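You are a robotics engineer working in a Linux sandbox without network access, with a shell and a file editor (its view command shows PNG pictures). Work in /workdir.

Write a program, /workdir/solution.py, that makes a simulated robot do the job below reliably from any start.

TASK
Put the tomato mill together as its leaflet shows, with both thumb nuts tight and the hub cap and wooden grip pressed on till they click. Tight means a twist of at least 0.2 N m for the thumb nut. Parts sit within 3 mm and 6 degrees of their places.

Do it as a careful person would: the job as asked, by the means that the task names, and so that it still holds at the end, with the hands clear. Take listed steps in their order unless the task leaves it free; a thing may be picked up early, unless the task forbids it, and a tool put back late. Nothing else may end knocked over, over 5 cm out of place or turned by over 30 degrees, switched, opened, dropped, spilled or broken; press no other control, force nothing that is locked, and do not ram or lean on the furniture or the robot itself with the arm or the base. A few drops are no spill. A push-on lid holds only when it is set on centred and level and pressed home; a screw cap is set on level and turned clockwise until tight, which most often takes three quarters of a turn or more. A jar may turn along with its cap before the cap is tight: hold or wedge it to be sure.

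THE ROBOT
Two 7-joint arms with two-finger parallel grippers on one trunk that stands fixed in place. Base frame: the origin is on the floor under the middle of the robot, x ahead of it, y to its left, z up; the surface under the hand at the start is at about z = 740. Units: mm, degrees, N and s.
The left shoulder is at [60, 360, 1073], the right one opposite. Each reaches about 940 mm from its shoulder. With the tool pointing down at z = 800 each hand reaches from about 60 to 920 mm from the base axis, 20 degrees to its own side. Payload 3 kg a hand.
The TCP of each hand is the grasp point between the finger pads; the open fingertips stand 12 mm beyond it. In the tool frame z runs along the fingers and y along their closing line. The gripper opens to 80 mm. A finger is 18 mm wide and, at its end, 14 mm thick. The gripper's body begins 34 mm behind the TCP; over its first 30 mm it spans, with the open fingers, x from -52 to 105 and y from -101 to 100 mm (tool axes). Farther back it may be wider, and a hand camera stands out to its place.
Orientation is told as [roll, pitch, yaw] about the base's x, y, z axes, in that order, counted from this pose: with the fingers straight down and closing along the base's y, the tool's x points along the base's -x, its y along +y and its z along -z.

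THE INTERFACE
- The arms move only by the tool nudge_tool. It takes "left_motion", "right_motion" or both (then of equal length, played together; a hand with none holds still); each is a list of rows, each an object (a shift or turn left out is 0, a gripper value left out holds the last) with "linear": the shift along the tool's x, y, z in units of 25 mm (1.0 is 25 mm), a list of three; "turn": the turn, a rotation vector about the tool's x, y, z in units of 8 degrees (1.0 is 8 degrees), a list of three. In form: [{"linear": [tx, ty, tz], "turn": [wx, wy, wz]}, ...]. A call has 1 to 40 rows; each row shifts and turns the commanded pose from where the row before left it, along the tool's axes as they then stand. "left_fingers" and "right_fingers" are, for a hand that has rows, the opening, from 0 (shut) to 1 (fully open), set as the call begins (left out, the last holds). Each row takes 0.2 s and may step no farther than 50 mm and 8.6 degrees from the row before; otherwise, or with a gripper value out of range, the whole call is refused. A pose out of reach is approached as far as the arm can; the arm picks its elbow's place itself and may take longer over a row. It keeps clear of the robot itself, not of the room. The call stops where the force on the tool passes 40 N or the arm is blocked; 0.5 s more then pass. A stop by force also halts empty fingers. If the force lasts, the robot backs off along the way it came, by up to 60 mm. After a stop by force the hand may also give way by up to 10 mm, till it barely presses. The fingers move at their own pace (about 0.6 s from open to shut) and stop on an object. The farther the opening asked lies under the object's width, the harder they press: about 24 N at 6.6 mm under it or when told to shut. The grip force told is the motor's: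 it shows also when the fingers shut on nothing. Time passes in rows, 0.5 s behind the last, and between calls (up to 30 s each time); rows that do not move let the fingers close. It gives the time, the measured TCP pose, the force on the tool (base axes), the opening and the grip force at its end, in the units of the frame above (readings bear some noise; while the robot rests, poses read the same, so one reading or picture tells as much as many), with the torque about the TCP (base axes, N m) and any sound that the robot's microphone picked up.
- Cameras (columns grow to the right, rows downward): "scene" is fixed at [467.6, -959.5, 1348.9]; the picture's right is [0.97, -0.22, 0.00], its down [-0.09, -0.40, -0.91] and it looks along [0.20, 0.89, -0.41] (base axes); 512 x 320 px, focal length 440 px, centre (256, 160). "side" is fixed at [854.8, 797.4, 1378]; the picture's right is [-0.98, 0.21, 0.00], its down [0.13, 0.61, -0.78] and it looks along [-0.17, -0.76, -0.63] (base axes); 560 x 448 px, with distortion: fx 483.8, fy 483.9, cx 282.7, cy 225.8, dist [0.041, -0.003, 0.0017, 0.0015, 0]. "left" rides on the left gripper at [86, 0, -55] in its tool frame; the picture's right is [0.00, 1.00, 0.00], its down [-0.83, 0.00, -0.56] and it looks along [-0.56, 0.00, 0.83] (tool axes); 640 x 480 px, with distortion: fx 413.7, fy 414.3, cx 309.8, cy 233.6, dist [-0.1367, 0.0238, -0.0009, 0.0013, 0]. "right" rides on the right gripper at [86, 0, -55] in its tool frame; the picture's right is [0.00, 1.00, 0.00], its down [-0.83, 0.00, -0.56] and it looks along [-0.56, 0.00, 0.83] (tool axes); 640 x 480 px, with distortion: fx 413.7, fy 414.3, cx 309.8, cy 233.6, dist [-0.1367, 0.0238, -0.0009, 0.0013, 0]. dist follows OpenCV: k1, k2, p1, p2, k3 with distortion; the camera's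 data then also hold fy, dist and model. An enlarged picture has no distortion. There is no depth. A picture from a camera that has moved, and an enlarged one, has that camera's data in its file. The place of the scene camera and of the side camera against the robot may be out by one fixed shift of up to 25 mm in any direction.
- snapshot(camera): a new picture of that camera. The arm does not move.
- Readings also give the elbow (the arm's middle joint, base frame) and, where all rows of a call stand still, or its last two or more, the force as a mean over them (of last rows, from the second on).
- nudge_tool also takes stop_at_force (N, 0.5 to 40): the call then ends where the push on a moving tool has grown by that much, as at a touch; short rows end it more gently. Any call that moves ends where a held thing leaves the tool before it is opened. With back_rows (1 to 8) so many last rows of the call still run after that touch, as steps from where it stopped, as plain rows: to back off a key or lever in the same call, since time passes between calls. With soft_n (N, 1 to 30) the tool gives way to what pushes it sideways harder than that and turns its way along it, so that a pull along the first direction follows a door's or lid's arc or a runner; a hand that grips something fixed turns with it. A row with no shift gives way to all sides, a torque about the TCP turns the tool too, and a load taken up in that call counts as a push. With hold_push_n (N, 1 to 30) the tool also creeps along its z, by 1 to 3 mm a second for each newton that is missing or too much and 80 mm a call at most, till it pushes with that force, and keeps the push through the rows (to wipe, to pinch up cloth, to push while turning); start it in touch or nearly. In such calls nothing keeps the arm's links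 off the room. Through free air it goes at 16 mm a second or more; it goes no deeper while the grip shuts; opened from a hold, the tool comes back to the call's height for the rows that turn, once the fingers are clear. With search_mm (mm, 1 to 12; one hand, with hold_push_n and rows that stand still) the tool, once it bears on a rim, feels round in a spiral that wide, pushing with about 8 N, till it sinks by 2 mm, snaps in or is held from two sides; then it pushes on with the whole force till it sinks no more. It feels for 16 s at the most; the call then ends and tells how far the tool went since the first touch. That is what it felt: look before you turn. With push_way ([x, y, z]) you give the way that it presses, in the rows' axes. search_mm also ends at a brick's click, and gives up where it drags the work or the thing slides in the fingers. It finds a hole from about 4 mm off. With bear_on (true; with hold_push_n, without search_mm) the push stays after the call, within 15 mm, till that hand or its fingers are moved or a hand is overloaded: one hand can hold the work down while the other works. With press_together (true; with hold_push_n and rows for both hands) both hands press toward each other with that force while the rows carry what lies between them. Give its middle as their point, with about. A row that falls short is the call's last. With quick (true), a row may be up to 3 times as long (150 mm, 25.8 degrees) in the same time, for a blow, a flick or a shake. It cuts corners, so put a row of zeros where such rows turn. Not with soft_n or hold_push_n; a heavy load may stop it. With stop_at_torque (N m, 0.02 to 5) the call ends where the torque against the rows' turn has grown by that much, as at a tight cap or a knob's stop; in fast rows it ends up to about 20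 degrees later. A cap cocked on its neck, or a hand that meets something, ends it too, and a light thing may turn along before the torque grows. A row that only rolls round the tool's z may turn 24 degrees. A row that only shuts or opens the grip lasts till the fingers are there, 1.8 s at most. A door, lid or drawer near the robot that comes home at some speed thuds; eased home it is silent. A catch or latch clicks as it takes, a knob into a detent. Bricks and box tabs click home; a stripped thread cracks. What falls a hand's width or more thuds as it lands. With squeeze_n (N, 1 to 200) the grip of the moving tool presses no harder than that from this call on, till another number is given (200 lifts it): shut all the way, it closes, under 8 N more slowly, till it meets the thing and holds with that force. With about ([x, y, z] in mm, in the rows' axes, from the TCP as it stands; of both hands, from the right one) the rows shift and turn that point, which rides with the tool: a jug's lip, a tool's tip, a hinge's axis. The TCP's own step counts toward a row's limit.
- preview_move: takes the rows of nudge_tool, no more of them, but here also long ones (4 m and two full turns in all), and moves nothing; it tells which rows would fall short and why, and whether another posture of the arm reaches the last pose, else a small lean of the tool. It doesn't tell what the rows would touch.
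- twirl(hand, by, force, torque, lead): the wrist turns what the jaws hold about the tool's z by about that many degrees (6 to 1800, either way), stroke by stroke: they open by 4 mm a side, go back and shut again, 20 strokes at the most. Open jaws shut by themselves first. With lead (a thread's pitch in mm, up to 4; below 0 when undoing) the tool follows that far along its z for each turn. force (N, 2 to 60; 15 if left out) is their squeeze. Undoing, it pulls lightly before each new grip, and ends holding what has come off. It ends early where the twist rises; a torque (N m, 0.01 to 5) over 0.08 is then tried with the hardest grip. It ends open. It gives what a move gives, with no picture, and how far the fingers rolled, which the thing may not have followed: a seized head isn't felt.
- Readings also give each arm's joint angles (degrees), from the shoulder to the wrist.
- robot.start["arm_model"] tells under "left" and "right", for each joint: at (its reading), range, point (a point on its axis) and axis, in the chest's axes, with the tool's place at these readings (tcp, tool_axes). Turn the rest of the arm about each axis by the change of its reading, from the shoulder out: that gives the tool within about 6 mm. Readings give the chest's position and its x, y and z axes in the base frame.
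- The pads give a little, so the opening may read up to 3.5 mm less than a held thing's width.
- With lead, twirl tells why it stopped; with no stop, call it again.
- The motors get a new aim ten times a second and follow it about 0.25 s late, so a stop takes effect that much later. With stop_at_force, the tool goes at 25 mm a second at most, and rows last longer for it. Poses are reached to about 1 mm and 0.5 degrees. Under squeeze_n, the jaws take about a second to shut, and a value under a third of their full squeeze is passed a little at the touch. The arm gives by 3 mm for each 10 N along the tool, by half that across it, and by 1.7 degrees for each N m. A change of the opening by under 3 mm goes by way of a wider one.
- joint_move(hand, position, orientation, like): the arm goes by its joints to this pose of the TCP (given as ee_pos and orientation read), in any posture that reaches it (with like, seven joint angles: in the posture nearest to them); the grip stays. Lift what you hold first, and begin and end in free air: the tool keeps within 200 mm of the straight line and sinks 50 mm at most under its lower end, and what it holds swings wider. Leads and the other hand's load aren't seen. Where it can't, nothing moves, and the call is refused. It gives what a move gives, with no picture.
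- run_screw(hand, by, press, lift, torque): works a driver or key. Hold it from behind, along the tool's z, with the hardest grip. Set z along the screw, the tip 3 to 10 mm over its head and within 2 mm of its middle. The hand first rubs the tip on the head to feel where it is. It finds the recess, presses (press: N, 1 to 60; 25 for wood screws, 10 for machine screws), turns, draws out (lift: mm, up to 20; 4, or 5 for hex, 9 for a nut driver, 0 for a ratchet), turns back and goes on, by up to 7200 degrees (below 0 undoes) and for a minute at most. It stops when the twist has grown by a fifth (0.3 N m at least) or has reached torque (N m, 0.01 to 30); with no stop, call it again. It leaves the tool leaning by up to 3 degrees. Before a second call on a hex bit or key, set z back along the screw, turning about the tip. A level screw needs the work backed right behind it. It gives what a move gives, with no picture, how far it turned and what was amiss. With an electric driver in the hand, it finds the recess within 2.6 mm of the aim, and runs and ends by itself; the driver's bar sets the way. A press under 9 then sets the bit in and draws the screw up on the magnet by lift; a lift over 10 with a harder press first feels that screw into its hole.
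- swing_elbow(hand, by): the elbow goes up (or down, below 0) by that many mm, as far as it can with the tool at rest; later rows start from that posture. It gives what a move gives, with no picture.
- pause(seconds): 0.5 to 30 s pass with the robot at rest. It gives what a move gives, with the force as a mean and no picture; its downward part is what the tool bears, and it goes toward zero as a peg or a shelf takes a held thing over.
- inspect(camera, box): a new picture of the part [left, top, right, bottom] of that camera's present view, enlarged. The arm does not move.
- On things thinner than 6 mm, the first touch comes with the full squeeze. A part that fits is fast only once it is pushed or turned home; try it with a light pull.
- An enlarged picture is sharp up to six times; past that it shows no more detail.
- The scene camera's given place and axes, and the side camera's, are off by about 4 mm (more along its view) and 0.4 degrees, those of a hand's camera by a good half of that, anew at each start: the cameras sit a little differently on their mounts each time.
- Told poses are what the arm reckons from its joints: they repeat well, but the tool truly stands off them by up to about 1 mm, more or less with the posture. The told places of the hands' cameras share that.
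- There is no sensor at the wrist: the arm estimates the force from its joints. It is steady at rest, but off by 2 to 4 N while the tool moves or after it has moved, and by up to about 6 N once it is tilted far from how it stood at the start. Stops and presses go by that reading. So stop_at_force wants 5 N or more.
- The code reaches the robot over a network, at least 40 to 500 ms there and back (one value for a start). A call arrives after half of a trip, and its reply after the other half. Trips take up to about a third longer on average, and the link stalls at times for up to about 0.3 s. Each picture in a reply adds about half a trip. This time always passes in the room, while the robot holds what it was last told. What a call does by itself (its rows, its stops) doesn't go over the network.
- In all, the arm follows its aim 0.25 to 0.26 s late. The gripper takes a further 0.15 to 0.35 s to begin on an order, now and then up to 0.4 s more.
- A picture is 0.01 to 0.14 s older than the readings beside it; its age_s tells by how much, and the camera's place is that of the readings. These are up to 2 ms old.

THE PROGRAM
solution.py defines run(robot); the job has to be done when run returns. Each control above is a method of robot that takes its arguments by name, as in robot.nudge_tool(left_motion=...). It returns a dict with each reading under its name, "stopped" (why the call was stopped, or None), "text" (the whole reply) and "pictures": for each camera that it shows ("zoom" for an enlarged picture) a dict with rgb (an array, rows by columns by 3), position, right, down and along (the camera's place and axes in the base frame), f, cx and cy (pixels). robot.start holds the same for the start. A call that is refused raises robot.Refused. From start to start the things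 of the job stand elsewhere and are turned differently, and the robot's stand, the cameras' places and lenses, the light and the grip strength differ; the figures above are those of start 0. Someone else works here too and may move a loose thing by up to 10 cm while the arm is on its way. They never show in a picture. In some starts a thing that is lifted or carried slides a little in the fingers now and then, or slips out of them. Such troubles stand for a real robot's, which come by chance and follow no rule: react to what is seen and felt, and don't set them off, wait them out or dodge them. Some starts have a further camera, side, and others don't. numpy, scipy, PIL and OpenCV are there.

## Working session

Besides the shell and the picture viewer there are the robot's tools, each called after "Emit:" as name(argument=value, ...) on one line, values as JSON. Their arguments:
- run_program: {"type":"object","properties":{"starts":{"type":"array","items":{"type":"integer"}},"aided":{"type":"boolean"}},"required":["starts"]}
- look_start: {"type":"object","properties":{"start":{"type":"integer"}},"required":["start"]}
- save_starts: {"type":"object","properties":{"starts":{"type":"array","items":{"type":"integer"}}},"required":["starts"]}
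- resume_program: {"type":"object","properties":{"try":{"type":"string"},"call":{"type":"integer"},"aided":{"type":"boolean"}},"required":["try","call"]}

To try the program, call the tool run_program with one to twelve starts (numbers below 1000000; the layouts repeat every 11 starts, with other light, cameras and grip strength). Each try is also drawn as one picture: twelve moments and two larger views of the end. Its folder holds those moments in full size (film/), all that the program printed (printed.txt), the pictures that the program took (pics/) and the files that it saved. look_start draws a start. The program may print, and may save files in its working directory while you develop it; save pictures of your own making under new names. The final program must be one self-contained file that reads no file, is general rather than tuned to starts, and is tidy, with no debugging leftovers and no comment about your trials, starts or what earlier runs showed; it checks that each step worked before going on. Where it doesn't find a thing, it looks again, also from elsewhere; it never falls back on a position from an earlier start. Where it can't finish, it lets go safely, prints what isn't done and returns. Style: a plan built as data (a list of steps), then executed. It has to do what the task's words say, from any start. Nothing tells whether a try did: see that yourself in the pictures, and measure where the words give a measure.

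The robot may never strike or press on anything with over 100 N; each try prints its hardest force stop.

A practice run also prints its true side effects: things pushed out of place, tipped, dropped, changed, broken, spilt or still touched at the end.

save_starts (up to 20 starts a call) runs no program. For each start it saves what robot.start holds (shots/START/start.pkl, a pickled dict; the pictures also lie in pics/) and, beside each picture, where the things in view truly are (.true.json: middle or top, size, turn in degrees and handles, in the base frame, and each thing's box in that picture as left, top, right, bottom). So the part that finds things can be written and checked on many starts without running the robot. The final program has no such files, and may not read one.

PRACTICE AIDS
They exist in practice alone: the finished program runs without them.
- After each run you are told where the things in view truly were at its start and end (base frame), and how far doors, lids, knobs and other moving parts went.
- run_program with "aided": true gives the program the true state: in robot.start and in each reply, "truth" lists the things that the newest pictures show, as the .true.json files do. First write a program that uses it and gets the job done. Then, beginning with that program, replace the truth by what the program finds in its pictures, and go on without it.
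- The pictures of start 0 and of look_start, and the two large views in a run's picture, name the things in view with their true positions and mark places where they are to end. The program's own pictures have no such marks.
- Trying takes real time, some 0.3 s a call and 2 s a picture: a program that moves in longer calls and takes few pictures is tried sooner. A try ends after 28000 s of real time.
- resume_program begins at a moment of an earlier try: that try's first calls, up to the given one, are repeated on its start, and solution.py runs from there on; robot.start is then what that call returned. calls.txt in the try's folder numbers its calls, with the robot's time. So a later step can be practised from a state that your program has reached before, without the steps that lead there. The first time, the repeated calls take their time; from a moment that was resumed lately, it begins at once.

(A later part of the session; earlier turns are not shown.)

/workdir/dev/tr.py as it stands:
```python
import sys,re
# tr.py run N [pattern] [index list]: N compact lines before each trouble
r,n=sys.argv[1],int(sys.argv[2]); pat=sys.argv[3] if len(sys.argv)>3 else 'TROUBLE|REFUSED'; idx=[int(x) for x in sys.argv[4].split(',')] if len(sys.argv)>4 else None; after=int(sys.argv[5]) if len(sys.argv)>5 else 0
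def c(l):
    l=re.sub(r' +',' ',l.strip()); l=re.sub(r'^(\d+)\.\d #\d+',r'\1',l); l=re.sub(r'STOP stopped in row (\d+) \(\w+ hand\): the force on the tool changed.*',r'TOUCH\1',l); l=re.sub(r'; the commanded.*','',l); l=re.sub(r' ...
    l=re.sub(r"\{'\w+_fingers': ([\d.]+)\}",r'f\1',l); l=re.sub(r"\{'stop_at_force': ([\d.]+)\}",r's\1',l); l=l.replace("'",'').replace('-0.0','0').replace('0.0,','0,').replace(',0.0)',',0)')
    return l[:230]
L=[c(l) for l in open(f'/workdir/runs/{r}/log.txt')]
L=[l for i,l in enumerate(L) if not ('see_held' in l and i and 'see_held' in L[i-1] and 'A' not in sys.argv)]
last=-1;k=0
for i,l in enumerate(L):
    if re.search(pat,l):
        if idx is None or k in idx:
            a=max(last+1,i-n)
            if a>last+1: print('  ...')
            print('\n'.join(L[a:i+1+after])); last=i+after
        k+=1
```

```bash
cd /workdir; python3 dev/tr.py 018_start2 14 'twirl' 0,1,2,3,4 0 | grep -v fit | tail -22 | cut -c1-330; grep twirl runs/018_start2/log.txt | cut -c1-1000| sed 's/.*allow a turn//' | head -4; python3 dev/tr.py 018_start2 4 TROUBLE
```

```text
  ...
718 . l 7 s6 (772.1,35.4,925.1) (0.1,1.8,-41.7) F (0.5,0.8,-0.2) w 26.1 TOUCH7
718 < lower (-0.3)
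718 > line_up nut
718 > gap nut
718 < gap (-0.6,1.6)
720 . l 2 f0.43 (772.2,35.4,925.1) (-0.4,1.8,-41.7) F (0.5,0.6,-0.6) w 34.0
723 . r 10 f1.0 (459.4,-340.1,1103.8) (0,-0.2,-0.1) F (1.6,1.3,0.6) w 79.5
724 . l 1 (771.5,35.4,923.5) (-0.3,-0.1,-41.7) F (0.5,0.2,-0.9) w 34.0
790 twirl eft_force: [1.6, -0.6, -0.2]\nleft_mean force: [1.28, -0.65, -0.29]\nleft_torque: [0.22, 0.12, 0.16]\nleft_width: 40.9\nleft_gripper_force: 0.2\nleft_joint angles: [6.8, 59.2, 33.3, 56.0, -29.8, 71.8, -197.1]\nleft_elbow
854 twirl eft_force: [0.3, -0.9, -1.1]\nleft_mean force: [0.21, -0.78, -1.16]\nleft_torque: [0.15, 0.04, 0.41]\nleft_width: 40.9\nleft_gripper_force: 0.0\nleft_joint angles: [7.5, 58.8, 31.4, 56.5, -27.5, 70.9, -188.3]\nleft_elbow
922 twirl .3]\nleft_force: [1.3, -0.3, -0.5]\nleft_mean force: [1.1, -0.36, -0.63]\nleft_torque: [0.09, 0.14, 0.2]\nleft_width: 40.6\nleft_gripper_force: 0.0\nleft_joint angles: [7.7, 58.6, 31.2, 56.3, -27.4, 71.4, -189.0]\nleft_e
992 twirl left_force: [1.4, -0.3, -0.5]\nleft_mean force: [0.94, -0.8, -0.51]\nleft_torque: [0.14, 0.13, 0.09]\nleft_width: 41.6\nleft_gripper_force: 0.0\nleft_joint angles: [7.9, 58.5, 31.2, 56.4, -27.5, 71.4, -189.1]\nleft_elbow
1057 twirl .6]\nleft_force: [0.4, -0.4, -1.0]\nleft_mean force: [0.19, -0.76, -0.83]\nleft_torque: [0.05, 02, 0.15]\nleft_width: 41.6\nleft_gripper_force: 0.1\nleft_joint angles: [7.5, 58.2, 31.6, 57.2, -27.8, 70.8, -189.3]\nleft_
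 790.9 #386   twirl 'eft_force: [1.6, -0.6, -0.2]\nleft_mean force: [1.28, -0.65, -0.29]\nleft_torque: [0.22, 0.12, 0.16]\nleft_width: 40.9\nleft_gripper_force: 0.2\nleft_joint angles: [6.8, 59.2, 33.3, 56.0, -29.8, 71.8, -197.1]\nleft_elbow: [359.0, 279.0, 1176.0]\nright_ee_pos: [459.6, -339.7, 1103.7]\nright_orientation: [-0.2, -0.1, -0.2]\nright_force: [-0.8, 0.9, -0.4]\nright_mean force: [-0.77, 0.69, -0.39]\nright_torque: [-0.08, -0.15, -0.09]\nright_width: 79.5\nright_gripper_force: 0.1\nright_joint angles: [-41.9, -36.0, 38.9, 140.4, 22.9, 70.5, -16.6]\nright_elbow: [-4.8, -231.9, 1366.0]\nchest position: [-0.0, 0.2, 1073.0]\nchest axes: [[1.0, 0.0, 0.0], [0.0, 1.0, 0.0], [0.0, 0.0, 1.0]]\nfingers rolled: 1090.0\nstrokes: 7' {'fingers rolled': 1090.0, 'strokes': 7} (770.8,35.9,919.0) 40.9
 854.4 #387   twirl 'eft_force: [0.3, -0.9, -1.1]\nleft_mean force: [0.21, -0.78, -1.16]\nleft_torque: [0.15, 0.04, 0.41]\nleft_width: 40.9\nleft_gripper_force: 0.0\nleft_joint angles: [7.5, 58.8, 31.4, 56.5, -27.5, 70.9, -188.3]\nleft_elbow: [359.1, 277.0, 1176.0]\nright_ee_pos: [459.6, -339.7, 1103.8]\nright_orientation: [-0.2, -0.1, -0.2]\nright_force: [-0.4, -2.0, -0.4]\nright_mean force: [-0.31, -2.01, -0.22]\nright_torque: [0.13, -0.07, -0.08]\nright_width: 79.5\nright_gripper_force: 0.1\nright_joint angles: [-41.8, -36.0, 38.7, 140.4, 22.8, 70.5, -16.6]\nright_elbow: [-4.9, -232.1, 1366.9]\nchest position: [-0.0, 0.2, 1073.0]\nchest axes: [[1.0, 0.0, 0.0], [0.0, 1.0, 0.0], [0.0, 0.0, 1.0]]\nfingers rolled: 890.0\nstrokes: 6' {'fingers rolled': 890.0, 'strokes': 6} (770.7,36.1,915.3) 40.9
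 922.9 #388   twirl '.3]\nleft_force: [1.3, -0.3, -0.5]\nleft_mean force: [1.1, -0.36, -0.63]\nleft_torque: [0.09, 0.14, 0.2]\nleft_width: 40.6\nleft_gripper_force: 0.0\nleft_joint angles: [7.7, 58.6, 31.2, 56.3, -27.4, 71.4, -189.0]\nleft_elbow: [358.1, 276.0, 1177.1]\nright_ee_pos: [459.6, -339.7, 1103.8]\nright_orientation: [-0.2, -0.1, -0.2]\nright_force: [0.9, -1.8, -0.3]\nright_mean force: [0.73, -1.83, -0.27]\nright_torque: [0.2, -0.01, -0.04]\nright_width: 79.5\nright_gripper_force: 0.1\nright_joint angles: [-41.6, -35.9, 38.6, 140.4, 22.7, 70.4, -16.4]\nright_elbow: [-5.0, -232.8, 1367.1]\nchest position: [-0.0, 0.2, 1073.0]\nchest axes: [[1.0, 0.0, 0.0], [0.0, 1.0, 0.0], [0.0, 0.0, 1.0]]\nfingers rolled: 900.0\nstrokes: 6' {'fingers rolled': 900.0, 'strokes': 6} (769.1,35.7,916.7) 40.6
 992.4 #389   twirl 'left_force: [1.4, -0.3, -0.5]\nleft_mean force: [0.94, -0.8, -0.51]\nleft_torque: [0.14, 0.13, 0.09]\nleft_width: 41.6\nleft_gripper_force: 0.0\nleft_joint angles: [7.9, 58.5, 31.2, 56.4, -27.5, 71.4, -189.1]\nleft_elbow: [358.0, 276.0, 1177.9]\nright_ee_pos: [459.6, -339.7, 1103.8]\nright_orientation: [-0.2, -0.1, -0.2]\nright_force: [-1.2, -1.2, -1.7]\nright_mean force: [-1.33, -1.12, -1.64]\nright_torque: [0.17, -0.13, -0.06]\nright_width: 79.5\nright_gripper_force: 0.1\nright_joint angles: [-41.4, -35.8, 38.4, 140.5, 22.5, 70.4, -16.3]\nright_elbow: [-5.2, -234.0, 1367.0]\nchest position: [-0.0, 0.2, 1073.0]\nchest axes: [[1.0, 0.0, 0.0], [0.0, 1.0, 0.0], [0.0, 0.0, 1.0]]\nfingers rolled: 900.0\nstrokes: 6' {'fingers rolled': 900.0, 'strokes': 6} (769.3,34.8,918.6) 41.6
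  ...
1108 > gap nut
1108 < gap (9.0,6.3)
1111 . l 4 s12 (768.8,189.2,927.6) (-4.8,16.0,-41.0) F (1.5,4.8,-2.0) w 25.7
1113 . l 2 (769.2,187.8,927.5) (-2.2,18.5,-40.0) F (0.5,1.8,0) w 25.7 STOP r2 the arm was blocked (arm near the other arm)
1113 TROUBLE the left hand didnt get where it was sent (r2 the arm was blocked (arm near the other arm)
  ...
1172 fit467 line_up nut [l120] e0.77 c0.77 s0.80 d (0.2,-0.2,-0.3) (-0.2,-0.2,0) mid (769.2,184.5,929.1) y-40.3 t15.5 TRUE (769,186,930) y-56.0 t17 z(918,942)
1172 > gap nut
1172 < gap (35.9,12.5)
1174 . l 6 (771.0,183.3,933.2) (-7.1,17.0,-39.5) F (1.0,0.4,-2.3) w 25.7
1174 TROUBLE the left hand didnt get where it was sent (out of reach)
  ...
1226 . l 3 f0.0 (712.4,240.6,754.5) (0,-0.2,-53.3) F (0.4,-0.2,-0.7) w 26.4
1228 . l 2 (712.5,241.1,768.6) (0,-0.2,-53.3) F (0.2,-0.5,-1.9) w 26.4
1228 fit479 see_held nut [l128] e0.81 c0.81 s0.74 d (0,-0.2,0) (-0.7,-0.6,0) mid (712.5,241.0,760.6) y-38.3 t1.1 TRUE (712,242,761) y-55.0 t0 z(754,768)
1231 . l 10 (762.1,192.1,931.0) (-11.5,17.9,-54.4) F (-0.6,0.2,1.8) w 26.4
1231 TROUBLE the left hand didnt get where it was sent (out of reach)
```

```bash
cd /workdir; python3 dev/tr.py 018_start3 4 TROUBLE; grep search runs/018_start3/log.txt | tail -n +15 | cut -c1-120
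```

```text
  ...
84 > pick cup left
117 . l 6 f0.21 (626.4,312.0,954.0) (-0.3,-0.1,59.7) F (1.5,-1.9,0.1) w 16.8
118 . l 3 (626.7,312.0,835.8) (-0.1,-0.1,59.9) F (-0.2,-0.8,1.0) w 16.8
118 fit28 refit look_close cup [l12] e0.50 c0.22 s0.92 d (-3.6,-4.6,0.3) (0,0,0) mid (657.1,287.4,766.3) y0 t0.0 TRUE (635,256,766) y-74.0 t0 z(740,792)
118 TROUBLE the cup cant be seen where last found
  ...
173 . l 2 (827.3,367.3,799.0) (-23.7,0,73.1) F (0.6,0.6,-3.2) w 2.9
173 fit45 see_held bowl [l19] e0.65 c0.85 s0.70 d (-1.9,-0.8,-0.2) (1.1,0.3,-0.8) mid (882.5,348.8,777.5) y87.3 t1.3 TRUE (882,349,776) y-94.0 t1 z(749,804)
173 > set_down left
176 . l 39 (770,307.7,919.6) (-23.4,-0.1,67.3) F (0.8,1.6,-1.1) w 0.0 STOP r11 the held thing left the tool
176 TROUBLE the bowl slipped out of the fingers
  ...
329 . l 22 (710.1,137.9,976.3) (23.7,-1.6,-99.6) F (-0.6,-1.1,-1.0) w 2.7
330 . l 4 (710.2,138.1,930.0) (23.7,-1.5,-99.6) F (-0.1,0.3,0.4) w 2.7
330 > watch bowl bowl
333 . r 10 f1.0 (548.3,-11.9,1024.1) (1.6,-36.0,23.8) F (1.4,0.5,-0.8) w 80.0
333 TROUBLE the right hand didnt get where it was sent (out of reach)
  ...
764 . l 2 s9 (590.1,-17.1,771.8) (0.2,-0.1,-91.0) F (1.0,0.2,2.2) w 41.9
766 . l 4 s9 (590.7,-16.7,753.8) (0.2,0,-91.0) F (1.2,0.1,3.5) w 41.9
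767 . l 3 f0.0 (590.7,-16.8,753.8) (0.2,-0.1,-91.0) F (-0.4,0.6,6.3) w 27.8
768 . l 2 (590.8,-16.8,767.3) (0.2,0,-91.0) F (1.5,0.4,1.1) w 0.0
768 TROUBLE the bridge slipped out of the fingers
768 > survey
769 . l 5 (591.0,-17.0,802.9) (0.4,-0.4,-90.9) F (0.8,0.6,-0.3) w 0.0 STOP r3 the held thing left the tool
769 TROUBLE the left hand didnt get where it was sent (r3 the held thing left the tool
  ...
894 < lower (6.8)
894 > line_up nut
894 fit533 see_held nut [l140] e0.86 c0.75 s0.82 d (0.1,-0.1,-0.1) (-0.1,-0.1,0) mid (773.6,40.8,922.1) y-85.7 t1.5 TRUE (773,41,923) y-84.0 t3 z(915,931)
894 fit536 views_of stand+ [l140] e0.17 c0.52 s0.03 d (0.6,-1.1,0) (0,0,0) mid (769.5,132.4,827.7) y-85.0 t4.7 TRUE (763,122,828) y-81.0 t0 z(740,916)
894 TROUBLE the mill cant be seen where last found
 133.6 #55   search cup [13, 14, 15, 16] (613.7,224.1,766.0) y-0 t0
 192.7 #77   search bowl [20, 21, 22, 23] (816.6,307.5,765.0) y70 t0
 783.5 #443   search bridge [116, 117, 118, 119] (591.2,-17.4,746.0) y89 t0
 924.5 #535   search stand [142, 143, 144, 145] NOT FOUND
 953.6 #545   search stand [142, 143, 144, 145, 146, 147, 148, 149] NOT FOUND
 976.0 #555   search stand [150, 151, 152, 153] NOT FOUND
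1005.8 #565   search stand [150, 151, 152, 153, 154, 155, 156, 157] NOT FOUND
```

```bash
cd /workdir; python3 dev/tr.py 018_start4 3 TROUBLE 0,1; python3 dev/tr.py 018_start4 44 TROUBLE 3 | grep -v 'views_of\|see_held\|> ' ; grep -E '> (pick|set_down|drag|carry)' runs/018_start3/log.txt | head -14 | cut -c1-60 | tr -s ' ' | tr '\n' ';'
```

```text
  ...
45 . l 13 f0.53 (697.2,103.3,955.7) (-0.1,0,-93.8) F (-0.2,0.1,1.5) w 42.0
48 . l 4 (695.9,103.6,799.3) (0.1,-0.1,-93.7) F (-1.2,-1.5,-0.8) w 42.0
48 fit12 refit look_close bridge [l6] e0.09 c0.14 s0.97 d (1.3,1.8,0) (0,0,-1.0) mid (696.7,93.7,746.0) y85.2 t0.0 TRUE (709,26,746) y-95.0 t0 z(740,752)
48 TROUBLE the bridge cant be seen where last found
  ...
143 . l 4 s9 (634.1,259.4,790.2) (0,-0.1,-74.8) F (0.2,-0.5,0.7) w 16.8
145 . l 3 f0.0 (634.1,259.7,790.2) (-0.1,-0.1,-74.8) F (0.4,0.3,0.3) w 4.3
147 . l 2 (633.2,259.6,805.0) (-0.1,-0.1,-74.8) F (-0.9,1.6,1.0) w 0.0 STOP r2 the held thing left the tool
147 TROUBLE the cup slipped out of the fingers
  ...
299 . l 2 s12 (727.0,117.1,898.2) (25.8,1.0,-82.9) F (-9.9,1.3,1.1) w 5.2
300 . l 1 (728.2,117.3,899.1) (25.7,0.6,-82.5) F (-9.8,1.9,1.2) w 5.2
302 . l 19 s6 (727.2,117.2,899.0) (25.9,0.9,-82.7) F (-9.0,1.5,3.0) w 5.1 TOUCH4
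306 . l 17 (729.0,116.7,897.9) (25.7,0.7,-82.7) F (-10.7,4.7,6.2) w 5.5
308 . l 17 s6 (727.0,116.9,896.9) (26.1,0.7,-82.7) F (-10.3,4.5,3.3) w 5.5 TOUCH5
312 . l 17 (728.8,116.7,896.1) (25.8,0.6,-82.5) F (-13.0,6.7,6.4) w 5.8
314 . l 16 s6 (726.9,116.5,896.6) (26.5,0.8,-82.6) F (-8.3,2.9,2.9) w 5.4 TOUCH5
318 . l 17 (726.3,116.0,895.2) (26.7,0.7,-82.7) F (-8.1,2.4,6.3) w 5.5
320 . l 16 s6 (725.9,115.9,896.8) (27.2,0.8,-82.7) F (-8.3,2.4,4.8) w 5.1 TOUCH4
320 < lower (31.0)
320 fit146 line_up bowl [l41, r42] e0.18 c0.84 s0.75 d (0.1,-0.2,2.1) (-0.1,-0.1,0.2) mid (786.1,125.3,877.6) y82.9 t1.6 TRUE (789,126,889) y-93.0 t17 z(838,939)
320 < gap (34.2,3.4)
325 . l 15 s12 (725.0,115.9,917.8) (25.4,0.9,-83.2) F (-5.5,-0.9,-6.1) w 2.9
326 . l 3 (728.1,115.2,926.8) (25.6,1.0,-82.6) F (-6.2,-0.9,-5.7) w 2.9
329 . l 32 s6 (727.9,116.7,918.8) (26.2,1.0,-82.3) F (-6.9,0.1,-0.7) w 2.7 TOUCH7
333 . l 17 (729.2,116.5,917.2) (26.7,0.8,-82.2) F (-9.5,1.4,0.6) w 2.9
336 . l 27 s6 (728.3,117.5,901.2) (26.4,0.6,-82.0) F (-7.6,4.3,-2.4) w 2.5 TOUCH9
340 . l 17 (729.5,117.3,899.4) (26.1,0.6,-81.8) F (-6.8,2.0,-1.6) w 2.5
342 . l 18 s6 (728.7,117.3,895.4) (26.5,-0.1,-81.8) F (-8.5,1.3,0.7) w 2.5 TOUCH6
346 . l 17 (730.5,116.9,894.0) (26.7,0,-81.5) F (-10.9,2.5,3.4) w 2.5
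348 . l 15 s6 (728.9,116.6,888.7) (27.1,-0.4,-81.3) F (-9.8,3.3,3.6) w 3.1 TOUCH7
353 . l 17 (729.8,116.0,886.0) (26.8,-0.3,-81.3) F (-11.4,0.7,7.1) w 3.9
354 . l 12 s6 (729.2,116.4,887.3) (27.1,-0.6,-81.2) F (-11.3,1.9,3.6) w 3.4 TOUCH4
359 . l 17 (730.4,116.0,885.9) (27.2,-0.2,-81.4) F (-12.4,3.4,7.1) w 4.0
360 . l 11 s6 (728.5,117.1,885.4) (27.0,0.3,-81.3) F (-8.9,3.1,2.7) w 2.5 TOUCH3
360 < lower (19.6)
360 fit154 line_up bowl [l43, r44] e0.18 c0.88 s0.81 d (0.7,0.1,-1.7) (-0.5,0.1,0.1) mid (789.2,128.2,862.3) y84.2 t1.4 TRUE (791,122,863) y-97.0 t9 z(821,904)
360 < gap (22.4,4.9)
360 TROUBLE the bowl doesnt go home
 0.0 #0 > carry_out stand; 12.4 #10 > pick bridge left; 47.6 #21 > set_down left ; 58.0 #27 > drag ; 84.8 #41 > pick cup left; 133.6 #55 > pick bowl left; 173.9 #66 > set_down left ; 192.7 #77 > pick bowl left; 231.2 #88 > set_down left ; 247.2 #94 > pick sleeve left; 266.0 #105 > set_down left ; 274.4 #111 > carry_out cup; 274.4 #111 > pick cup left; 311.8 #139 > carry_out bowl;
```

```bash
cd /workdir; python3 dev/tr.py 018_start6 3 TROUBLE 1,2,3; grep search runs/018_start6/log.txt | tail -n +15 | cut -c1-120;  python3 dev/tr.py 018_start8 50 TROUBLE 0 6| grep -v 'views_of\|> gap\|> line'
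```

```text
  ...
587 . l 2 (719.5,-49.7,794.6) (0,0,14.8) F (0,-0.5,0.3) w 19.8
587 fit312 see_held spring [l81] e0.72 c0.89 s0.63 d (0.8,0.1,-0.6) (-0.5,1.5,0) mid (720.8,-49.5,774.3) y-0.2 t1.6 TRUE (719,-50,775) y-89.0 t1 z(754,795)
591 . l 16 (741.8,10.1,952.0) (-0.4,-0.7,-2.0) F (0.3,-0.4,2.6) w 0.0 STOP r11 the held thing left the tool
591 TROUBLE the spring slipped out of the fingers
  ...
625 . r 7 f1.0 (459.7,-340.4,1102.0) (0.3,-0.1,0.1) F (1.3,1.8,0.7) w 80.0
627 . l 7 f0.42 (547.7,443.3,955.9) (0,-12.3,-0.8) F (0,-2.9,0.8) w 33.8
627 fit323 refit recheck spring [l86] e0.21 c0.86 s0.61 d (-0.6,0.6,0) (0,0.2,-2.4) mid (567.0,443.7,750.1) y179.3 t89.7 TRUE (695,-35,751) y-81.0 t90 z(737,764)
627 TROUBLE the spring cant be seen where last found
  ...
675 . l 3 f0.0 (548.4,448.7,755.1) (-0.1,-12.8,0.7) F (0.3,1.3,2.9) w 0.0
677 . l 2 f0.42 (548.4,448.7,755.1) (-0.1,-12.8,0.7) F (0.6,0.8,2.8) w 34.0
678 . l 2 (544.5,449.0,772.3) (-0.1,-12.8,0.7) F (0,-0.8,0.2) w 34.0
678 TROUBLE the fingers closed to 0.0 mm on the spring
  96.1 #39   search spring [9, 10, 11, 12] (803.5,-145.5,760.3) y0 t0
 605.9 #302   search spring [82, 83, 84, 85] (567.6,442.3,750.0) y2 t90
 644.4 #314   search spring [87, 88, 89, 90] (566.0,445.4,750.1) y-165 t90
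  ...
574 fit346 line_up spring [l88, r89] e0.65 c0.80 s0.55 d (-0.9,0.3,1.1) (0.3,0.4,0) mid (776.7,126.6,882.5) y-33.6 t1.7 TRUE (777,127,880) y-175.0 t1 z(859,900)
574 < gap (4.5,0.8)
576 . l 2 s12 (777.9,126.2,901.8) (0.1,-0.2,-33.6) F (-0.3,-2.0,1.4) w 19.9
577 . l 1 (778.3,125.5,901.5) (0,1.7,-31.7) F (0,-2.7,0) w 19.9
577 > lower spring
578 . l 4 s6 (778.6,125.6,893.6) (0,1.6,-31.7) F (1.4,-1.9,-0.3) w 19.9
578 < lower (-1.1)
578 fit347 see_held spring [l90] e0.66 c0.86 s0.51 d (0.1,-0.1,0.3) (-0.4,-0.8,0) mid (777.8,126.0,876.4) y-31.7 t1.3 TRUE (778,126,875) y-173.0 t1 z(854,896)
578 fit355 line_up spring [l90, r91] e0.62 c0.79 s0.52 d (-1.6,0.8,2.4) (-0.3,-0.2,0) mid (776.2,126.8,878.8) y-31.7 t1.6 TRUE (778,126,875) y-173.0 t1 z(854,896)
578 < gap (0.8,0.1)
578 > let_go left
581 . l 2 f0.42 (778.5,125.6,894.1) (0,1.6,-31.7) F (0.9,-2.0,-0.7) w 33.8
582 . l 5 (779.3,125.7,940.0) (0,1.6,-31.7) F (-1.6,-0.5,-0.5) w 33.8
582 > confirm spring spring
582 fit361 confirm spring [l92, r93] e0.55 c0.77 s0.55 d (-0.5,0.2,3.4) (-0.5,-0.3,0) mid (776.0,126.8,872.8) y-32.9 t0.0 TRUE (777,126,868) y-173.0 t0 z(848,889)
582 fit362 confirm spring [l92, r93] e0.55 c0.77 s0.55 d (-0.4,0.1,-0.9) (-0.9,-0.5,0) mid (776.0,126.9,873.5) y-32.9 t0.0 TRUE (777,126,868) y-173.0 t0 z(848,889)
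582 fit363 confirm spring [l92, r93] e0.55 c0.77 s0.55 d (-0.4,0.5,-3.2) (0,-0.6,0) mid (775.9,126.9,876.2) y-32.9 t0.0 TRUE (777,126,868) y-173.0 t0 z(848,889)
582 fit364 confirm spring [l92, r93] e0.46 c0.78 s0.56 d (-0.6,0.3,0.4) (-0.3,-0.2,0) mid (775.9,126.8,884.7) y-32.9 t0.0 TRUE (777,126,868) y-173.0 t0 z(848,889)
582 fit365 confirm spring [l92, r93] e0.45 c0.77 s0.54 d (-0.1,2.6,1.1) (-1.4,0.4,0) mid (776.6,129.5,890.4) y-32.9 t1.1 TRUE (777,126,868) y-173.0 t0 z(848,889)
582 fit366 confirm spring [l92, r93] e0.43 c0.80 s0.58 d (-0.2,2.3,1.5) (-1.6,1.0,0) mid (776.7,129.3,895.9) y-32.9 t1.6 TRUE (777,126,868) y-173.0 t0 z(848,889)
582 fit367 confirm spring [l92, r93] e0.38 c0.82 s0.61 d (1.3,-0.3,3.0) (0.1,-0.2,0) mid (777.8,126.1,902.3) y-32.9 t0.0 TRUE (777,126,868) y-173.0 t0 z(848,889)
582 fit368 confirm spring [l92, r93] e0.38 c0.80 s0.64 d (2.3,-0.6,-1.8) (-0.7,0.6,0) mid (779.0,126.1,902.5) y-32.9 t0.0 TRUE (777,126,868) y-173.0 t0 z(848,889)
582 fit369 confirm spring [l92, r93] e0.37 c0.81 s0.66 d (2.3,-0.6,-0.3) (0.7,0.7,0) mid (779.1,125.6,909.0) y-32.9 t0.0 TRUE (777,126,868) y-173.0 t0 z(848,889)
582 fit370 confirm spring [l92, r93] e0.40 c0.83 s0.67 d (0.1,0.4,-0.8) (0.1,0.1,0) mid (776.6,126.8,913.6) y-32.9 t0.0 TRUE (777,126,868) y-173.0 t0 z(848,889)
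582 fit371 confirm spring [l92, r93] e0.34 c0.81 s0.66 d (2.8,1.6,-1.0) (-0.2,0.9,0) mid (779.6,128.1,918.3) y-32.9 t0.0 TRUE (777,126,868) y-173.0 t0 z(848,889)
582 fit372 confirm spring [l92, r93] e0.31 c0.80 s0.58 d (2.8,1.6,-0.5) (-0.7,0.6,0) mid (779.6,128.2,923.9) y-32.9 t0.0 TRUE (777,126,868) y-173.0 t0 z(848,889)
582 fit373 confirm spring [l92, r93] e0.32 c0.83 s0.46 d (2.9,0.3,2.2) (0,-0.1,0) mid (779.4,126.7,931.5) y-32.9 t0.0 TRUE (777,126,868) y-173.0 t0 z(848,889)
582 fit374 confirm spring [l92, r93] e0.37 c0.83 s0.47 d (-1.0,-1.4,-0.9) (0.3,-0.9,0) mid (775.2,124.9,933.4) y-32.9 t0.0 TRUE (777,126,868) y-173.0 t0 z(848,889)
582 fit375 confirm spring [l92, r93] e0.30 c0.82 s0.34 d (2.7,0.7,2.9) (-0.7,0.3,0) mid (779.3,127.3,942.2) y-32.9 t0.0 TRUE (777,126,868) y-173.0 t0 z(848,889)
582 fit376 confirm spring [l92, r93] e0.39 c0.85 s0.33 d (-2.2,-0.4,1.2) (0.4,0.3,0) mid (774.4,125.9,945.6) y-32.9 t0.0 TRUE (777,126,868) y-173.0 t0 z(848,889)
582 fit377 confirm spring [l92, r93] e0.42 c0.84 s0.28 d (-2.3,-0.1,0) (0.9,0.4,0) mid (774.4,126.0,949.3) y-32.9 t0.2 TRUE (777,126,868) y-173.0 t0 z(848,889)
582 < gap (3.5,0.5)
582 TROUBLE the spring isnt seen sitting in its place
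587 . r 16 f1.0 (460.2,-340.2,1103.1) (0,-0.1,-0.3) F (-0.7,0.7,-1.0) w 79.9
587 > survey
588 . l 1 (779.1,125.3,964.0) (0,1.6,-31.7) F (-0.1,0.7,0.5) w 33.8
590 . l 8 f1.0 (640.5,300,1039.5) (0.1,8.0,-0.3) F (-0.1,-2.0,1.2) w 79.4
592 . l 6 f1.0 (640.4,129.8,1039.6) (0.3,8.1,-0.2) F (-0.7,-0.2,0.3) w 79.4
595 . l 8 f1.0 (460,340.9,1101.7) (-0.4,0,-0.1) F (-0.9,-0.7,1.5) w 79.4
```

```bash
cd /workdir && ls && wc -l src/* && cat dev/build.sh && cat dev/wrap.py
```

```text
dev
mk
pics
runs
shots
solution.py
src
start0
v
  215 src/a_shapes.py
   51 src/b_models.py
  257 src/c_vision.py
   95 src/d_search.py
  141 src/e_hands.py
  131 src/f_parts.py
  133 src/g_bench.py
  188 src/h_planning.py
  500 src/i_job.py
 1711 total
cd /workdir; cat src/[a-z]_*.py > solution.py
if [ "$1" != final ]; then
echo "_TRACED='carry_out survey pick set_down drag bring_on watch line_up lower= gap= confirm let_go screw_on press_on withdraw true_up review rescue settle'.split()" >> solution.py
cat dev/wrap.py >> solution.py; [ -n "$1" ] && echo "$1" >> solution.py; fi
python3 -c "import ast;ast.parse(open('solution.py').read())"


# ================= development wrapper
import sys, time, pickle, traceback
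_KIND={'mill stand':'stand','catch cup':'cup','mill bowl':'bowl','sieve disc':'sieve','paddle spindle':'spindle','steel spring':'spring','bridge bar':'bridge','spacer sleeve':'sleeve','crank arm':'crank','thumb nut':'nut','hub cap':'cap','wooden grip':'grip'}
class _D: t=0.0; n=0; calls=0; truth=[]; fits=[]; log=None; job=None; depth=0
def _log(*a):
    _D.log.write('%6.1f #%d '%(_D.t,_D.calls)+' '*_D.depth+' '.join(str(x) for x in a)+'\n'); _D.log.flush()
def _r(v,n=1): return '('+','.join('%.*f'%(n,x) for x in np.ravel(v))+')'
def _kind(shape): return next((k for k in SHAPES if SHAPES[k] is shape),'FINGER' if shape is FINGER else 'PALM')
def _true(kind,at):
    c=[t for t in _D.truth if _KIND.get(t['name'])==kind]
    if not c: return ''
    t=min(c,key=lambda t:np.linalg.norm(np.array(t['centre'])-at))
    return 'TRUE %s y%s t%s z%s'%(_r(t['centre'],0),t['yaw'],t['tilt'],_r(t['foot_top_z'],0))
_call=Hand.call
def _hcall(self,control,**k):
    try: r=_call(self,control,**k)
    except Exception as e:
        _log('REFUSED',control,self.name,str(e)[:300]); raise
    _D.t=r.get('time_s',_D.t); _D.calls+=1
    if r.get('pictures'):
        _D.n+=len(r['pictures'])
        if r.get('truth'): _D.truth=r['truth']
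    n=self.name
    if control=='twirl': _log('twirl',repr(r['text'][-700:]),{x:r[x] for x in r if x in('fingers rolled','strokes')},_r(r[n+'_ee_pos']),r[n+'_width'])
    elif control=='preview_move':
        if 'fall short' in r['text']: _log('preview',n,r['text'][:200].replace('\n',' '))
    elif control=='nudge_tool':
        extra={a:(round(b,2) if isinstance(b,float) else b) for a,b in k.items() if not a.endswith('_motion')}
        _log('.',n[0],len(k[n+'_motion']),extra or '',_r(r[n+'_ee_pos']),_r(r[n+'_orientation']),'F',_r(r[n+'_force']),'w',r[n+'_width'],('STOP '+r['stopped'][:110]) if r['stopped'] else '',('HEARD '+str(r['heard'])) if r.get('heard') else '')
    return r
Hand.call=_hcall
_look=Hand.look
def _hlook(self,points=None):
    v=_look(self,points); v.serial=_D.n; v.zoom=points is not None; return v
Hand.look=_hlook
_fit=fit
def fit(bodies,views,spread,others=(),spans=(5,2,1),axes=None,near=None):
    r=_fit(bodies,views,spread,others,spans,axes,near)
    f=sys._getframe(1); who=f.f_code.co_name; up=f.f_back.f_code.co_name
    if up=='search': return r
    k=_kind(bodies[0][0]); names=lambda bs:[(_kind(s),T) for s,T in bs]
    _D.fits.append(dict(t=_D.t,who=who,up=up,bodies=names(bodies),others=names(others),spread=spread,spans=spans,axes=axes,near=near is not None,result=tuple(r),
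        views=[dict(serial=v.serial,zoom=v.zoom,hand=v.hand,tool=v.tool,opening=v.opening,camera=v.camera,grey=v.grey,blockers=names(v.blockers)) for v in views]))
    d=(r.pose-bodies[0][1])[:3,3]
    if up!='recheck' or (r.shown>.3 and (r.quality<.45 or flat(d)>2.5)):
        _log('fit%d'%(len(_D.fits)-1),who,up if who=='refit' else '',k+'+'*(len(bodies)>1)+'~'*(near is not None),[v.hand[0]+str(v.serial) for v in views],'e%.2f c%.2f s%.2f'%r[1:],'d',_r(d),_r(turn_of(r.pose@inverse(bodies[0][1]))),'mid',_r(apply(r.pose,bodies[0][0].middle)),'y%.1f t%.1f'%(heading(r.pose[:3,0]),tilt_of(r.pose)),_true(k,r.pose[:3,3]))
    return r
def _trace(cls,name,result=False):
    f=getattr(cls,name)
    def g(self,*a,**k):
        _log('>',name,*[x.kind if hasattr(x,'kind') else x.name if hasattr(x,'name') else x.hand.name if hasattr(x,'hand') and hasattr(x.hand,'name') else '' for x in a]); _D.depth+=1
        try:
            r=f(self,*a,**k)
            if result: _log('<',name,_r(r))
            return r
        except Trouble as e:
            if not hasattr(e,'logged'): e.logged=1; _log('TROUBLE',e)
            raise
        finally:
            _D.depth-=1
            if name=='carry_out': pickle.dump(_D.fits,open('fits.pkl','wb'))
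    setattr(cls,name,g)
for _n in _TRACED:
    if hasattr(Job,_n.rstrip('=')): _trace(Job,_n.rstrip('='),_n.endswith('='))
_search=Bench.search
def _bsearch(self,views):
    before=self.missing(); _search(self,views)
    for p in before: _log('search',p.kind,[v.serial for v in views],'NOT FOUND' if p.pose is None else _r(p.middle())+' y%.0f t%.0f'%(heading(p.pose[:3,0]),tilt_of(p.pose)))
    _D.fits.append(dict(t=_D.t,who='search',missing=[p.kind for p in before],parts=[(p.kind,p.pose,p.fitted) for p in self.parts],views=[dict(serial=v.serial,zoom=v.zoom,hand=v.hand,tool=v.tool,opening=v.opening,camera=v.camera,grey=v.grey,blockers=[(_kind(s),T) for s,T in v.blockers]) for v in views]))
Bench.search=_bsearch
_run=run
def run(robot):
    _D.log=open('log.txt','w')
    try: _run(robot)
    except Exception:
        print(traceback.format_exc()[-1500:]); _log(traceback.format_exc())
    pickle.dump(_D.fits,open('fits.pkl','wb'))
    print('sim time %.0f, calls %d, cpu %.0f'%(_D.t,_D.calls,time.process_time()))
```

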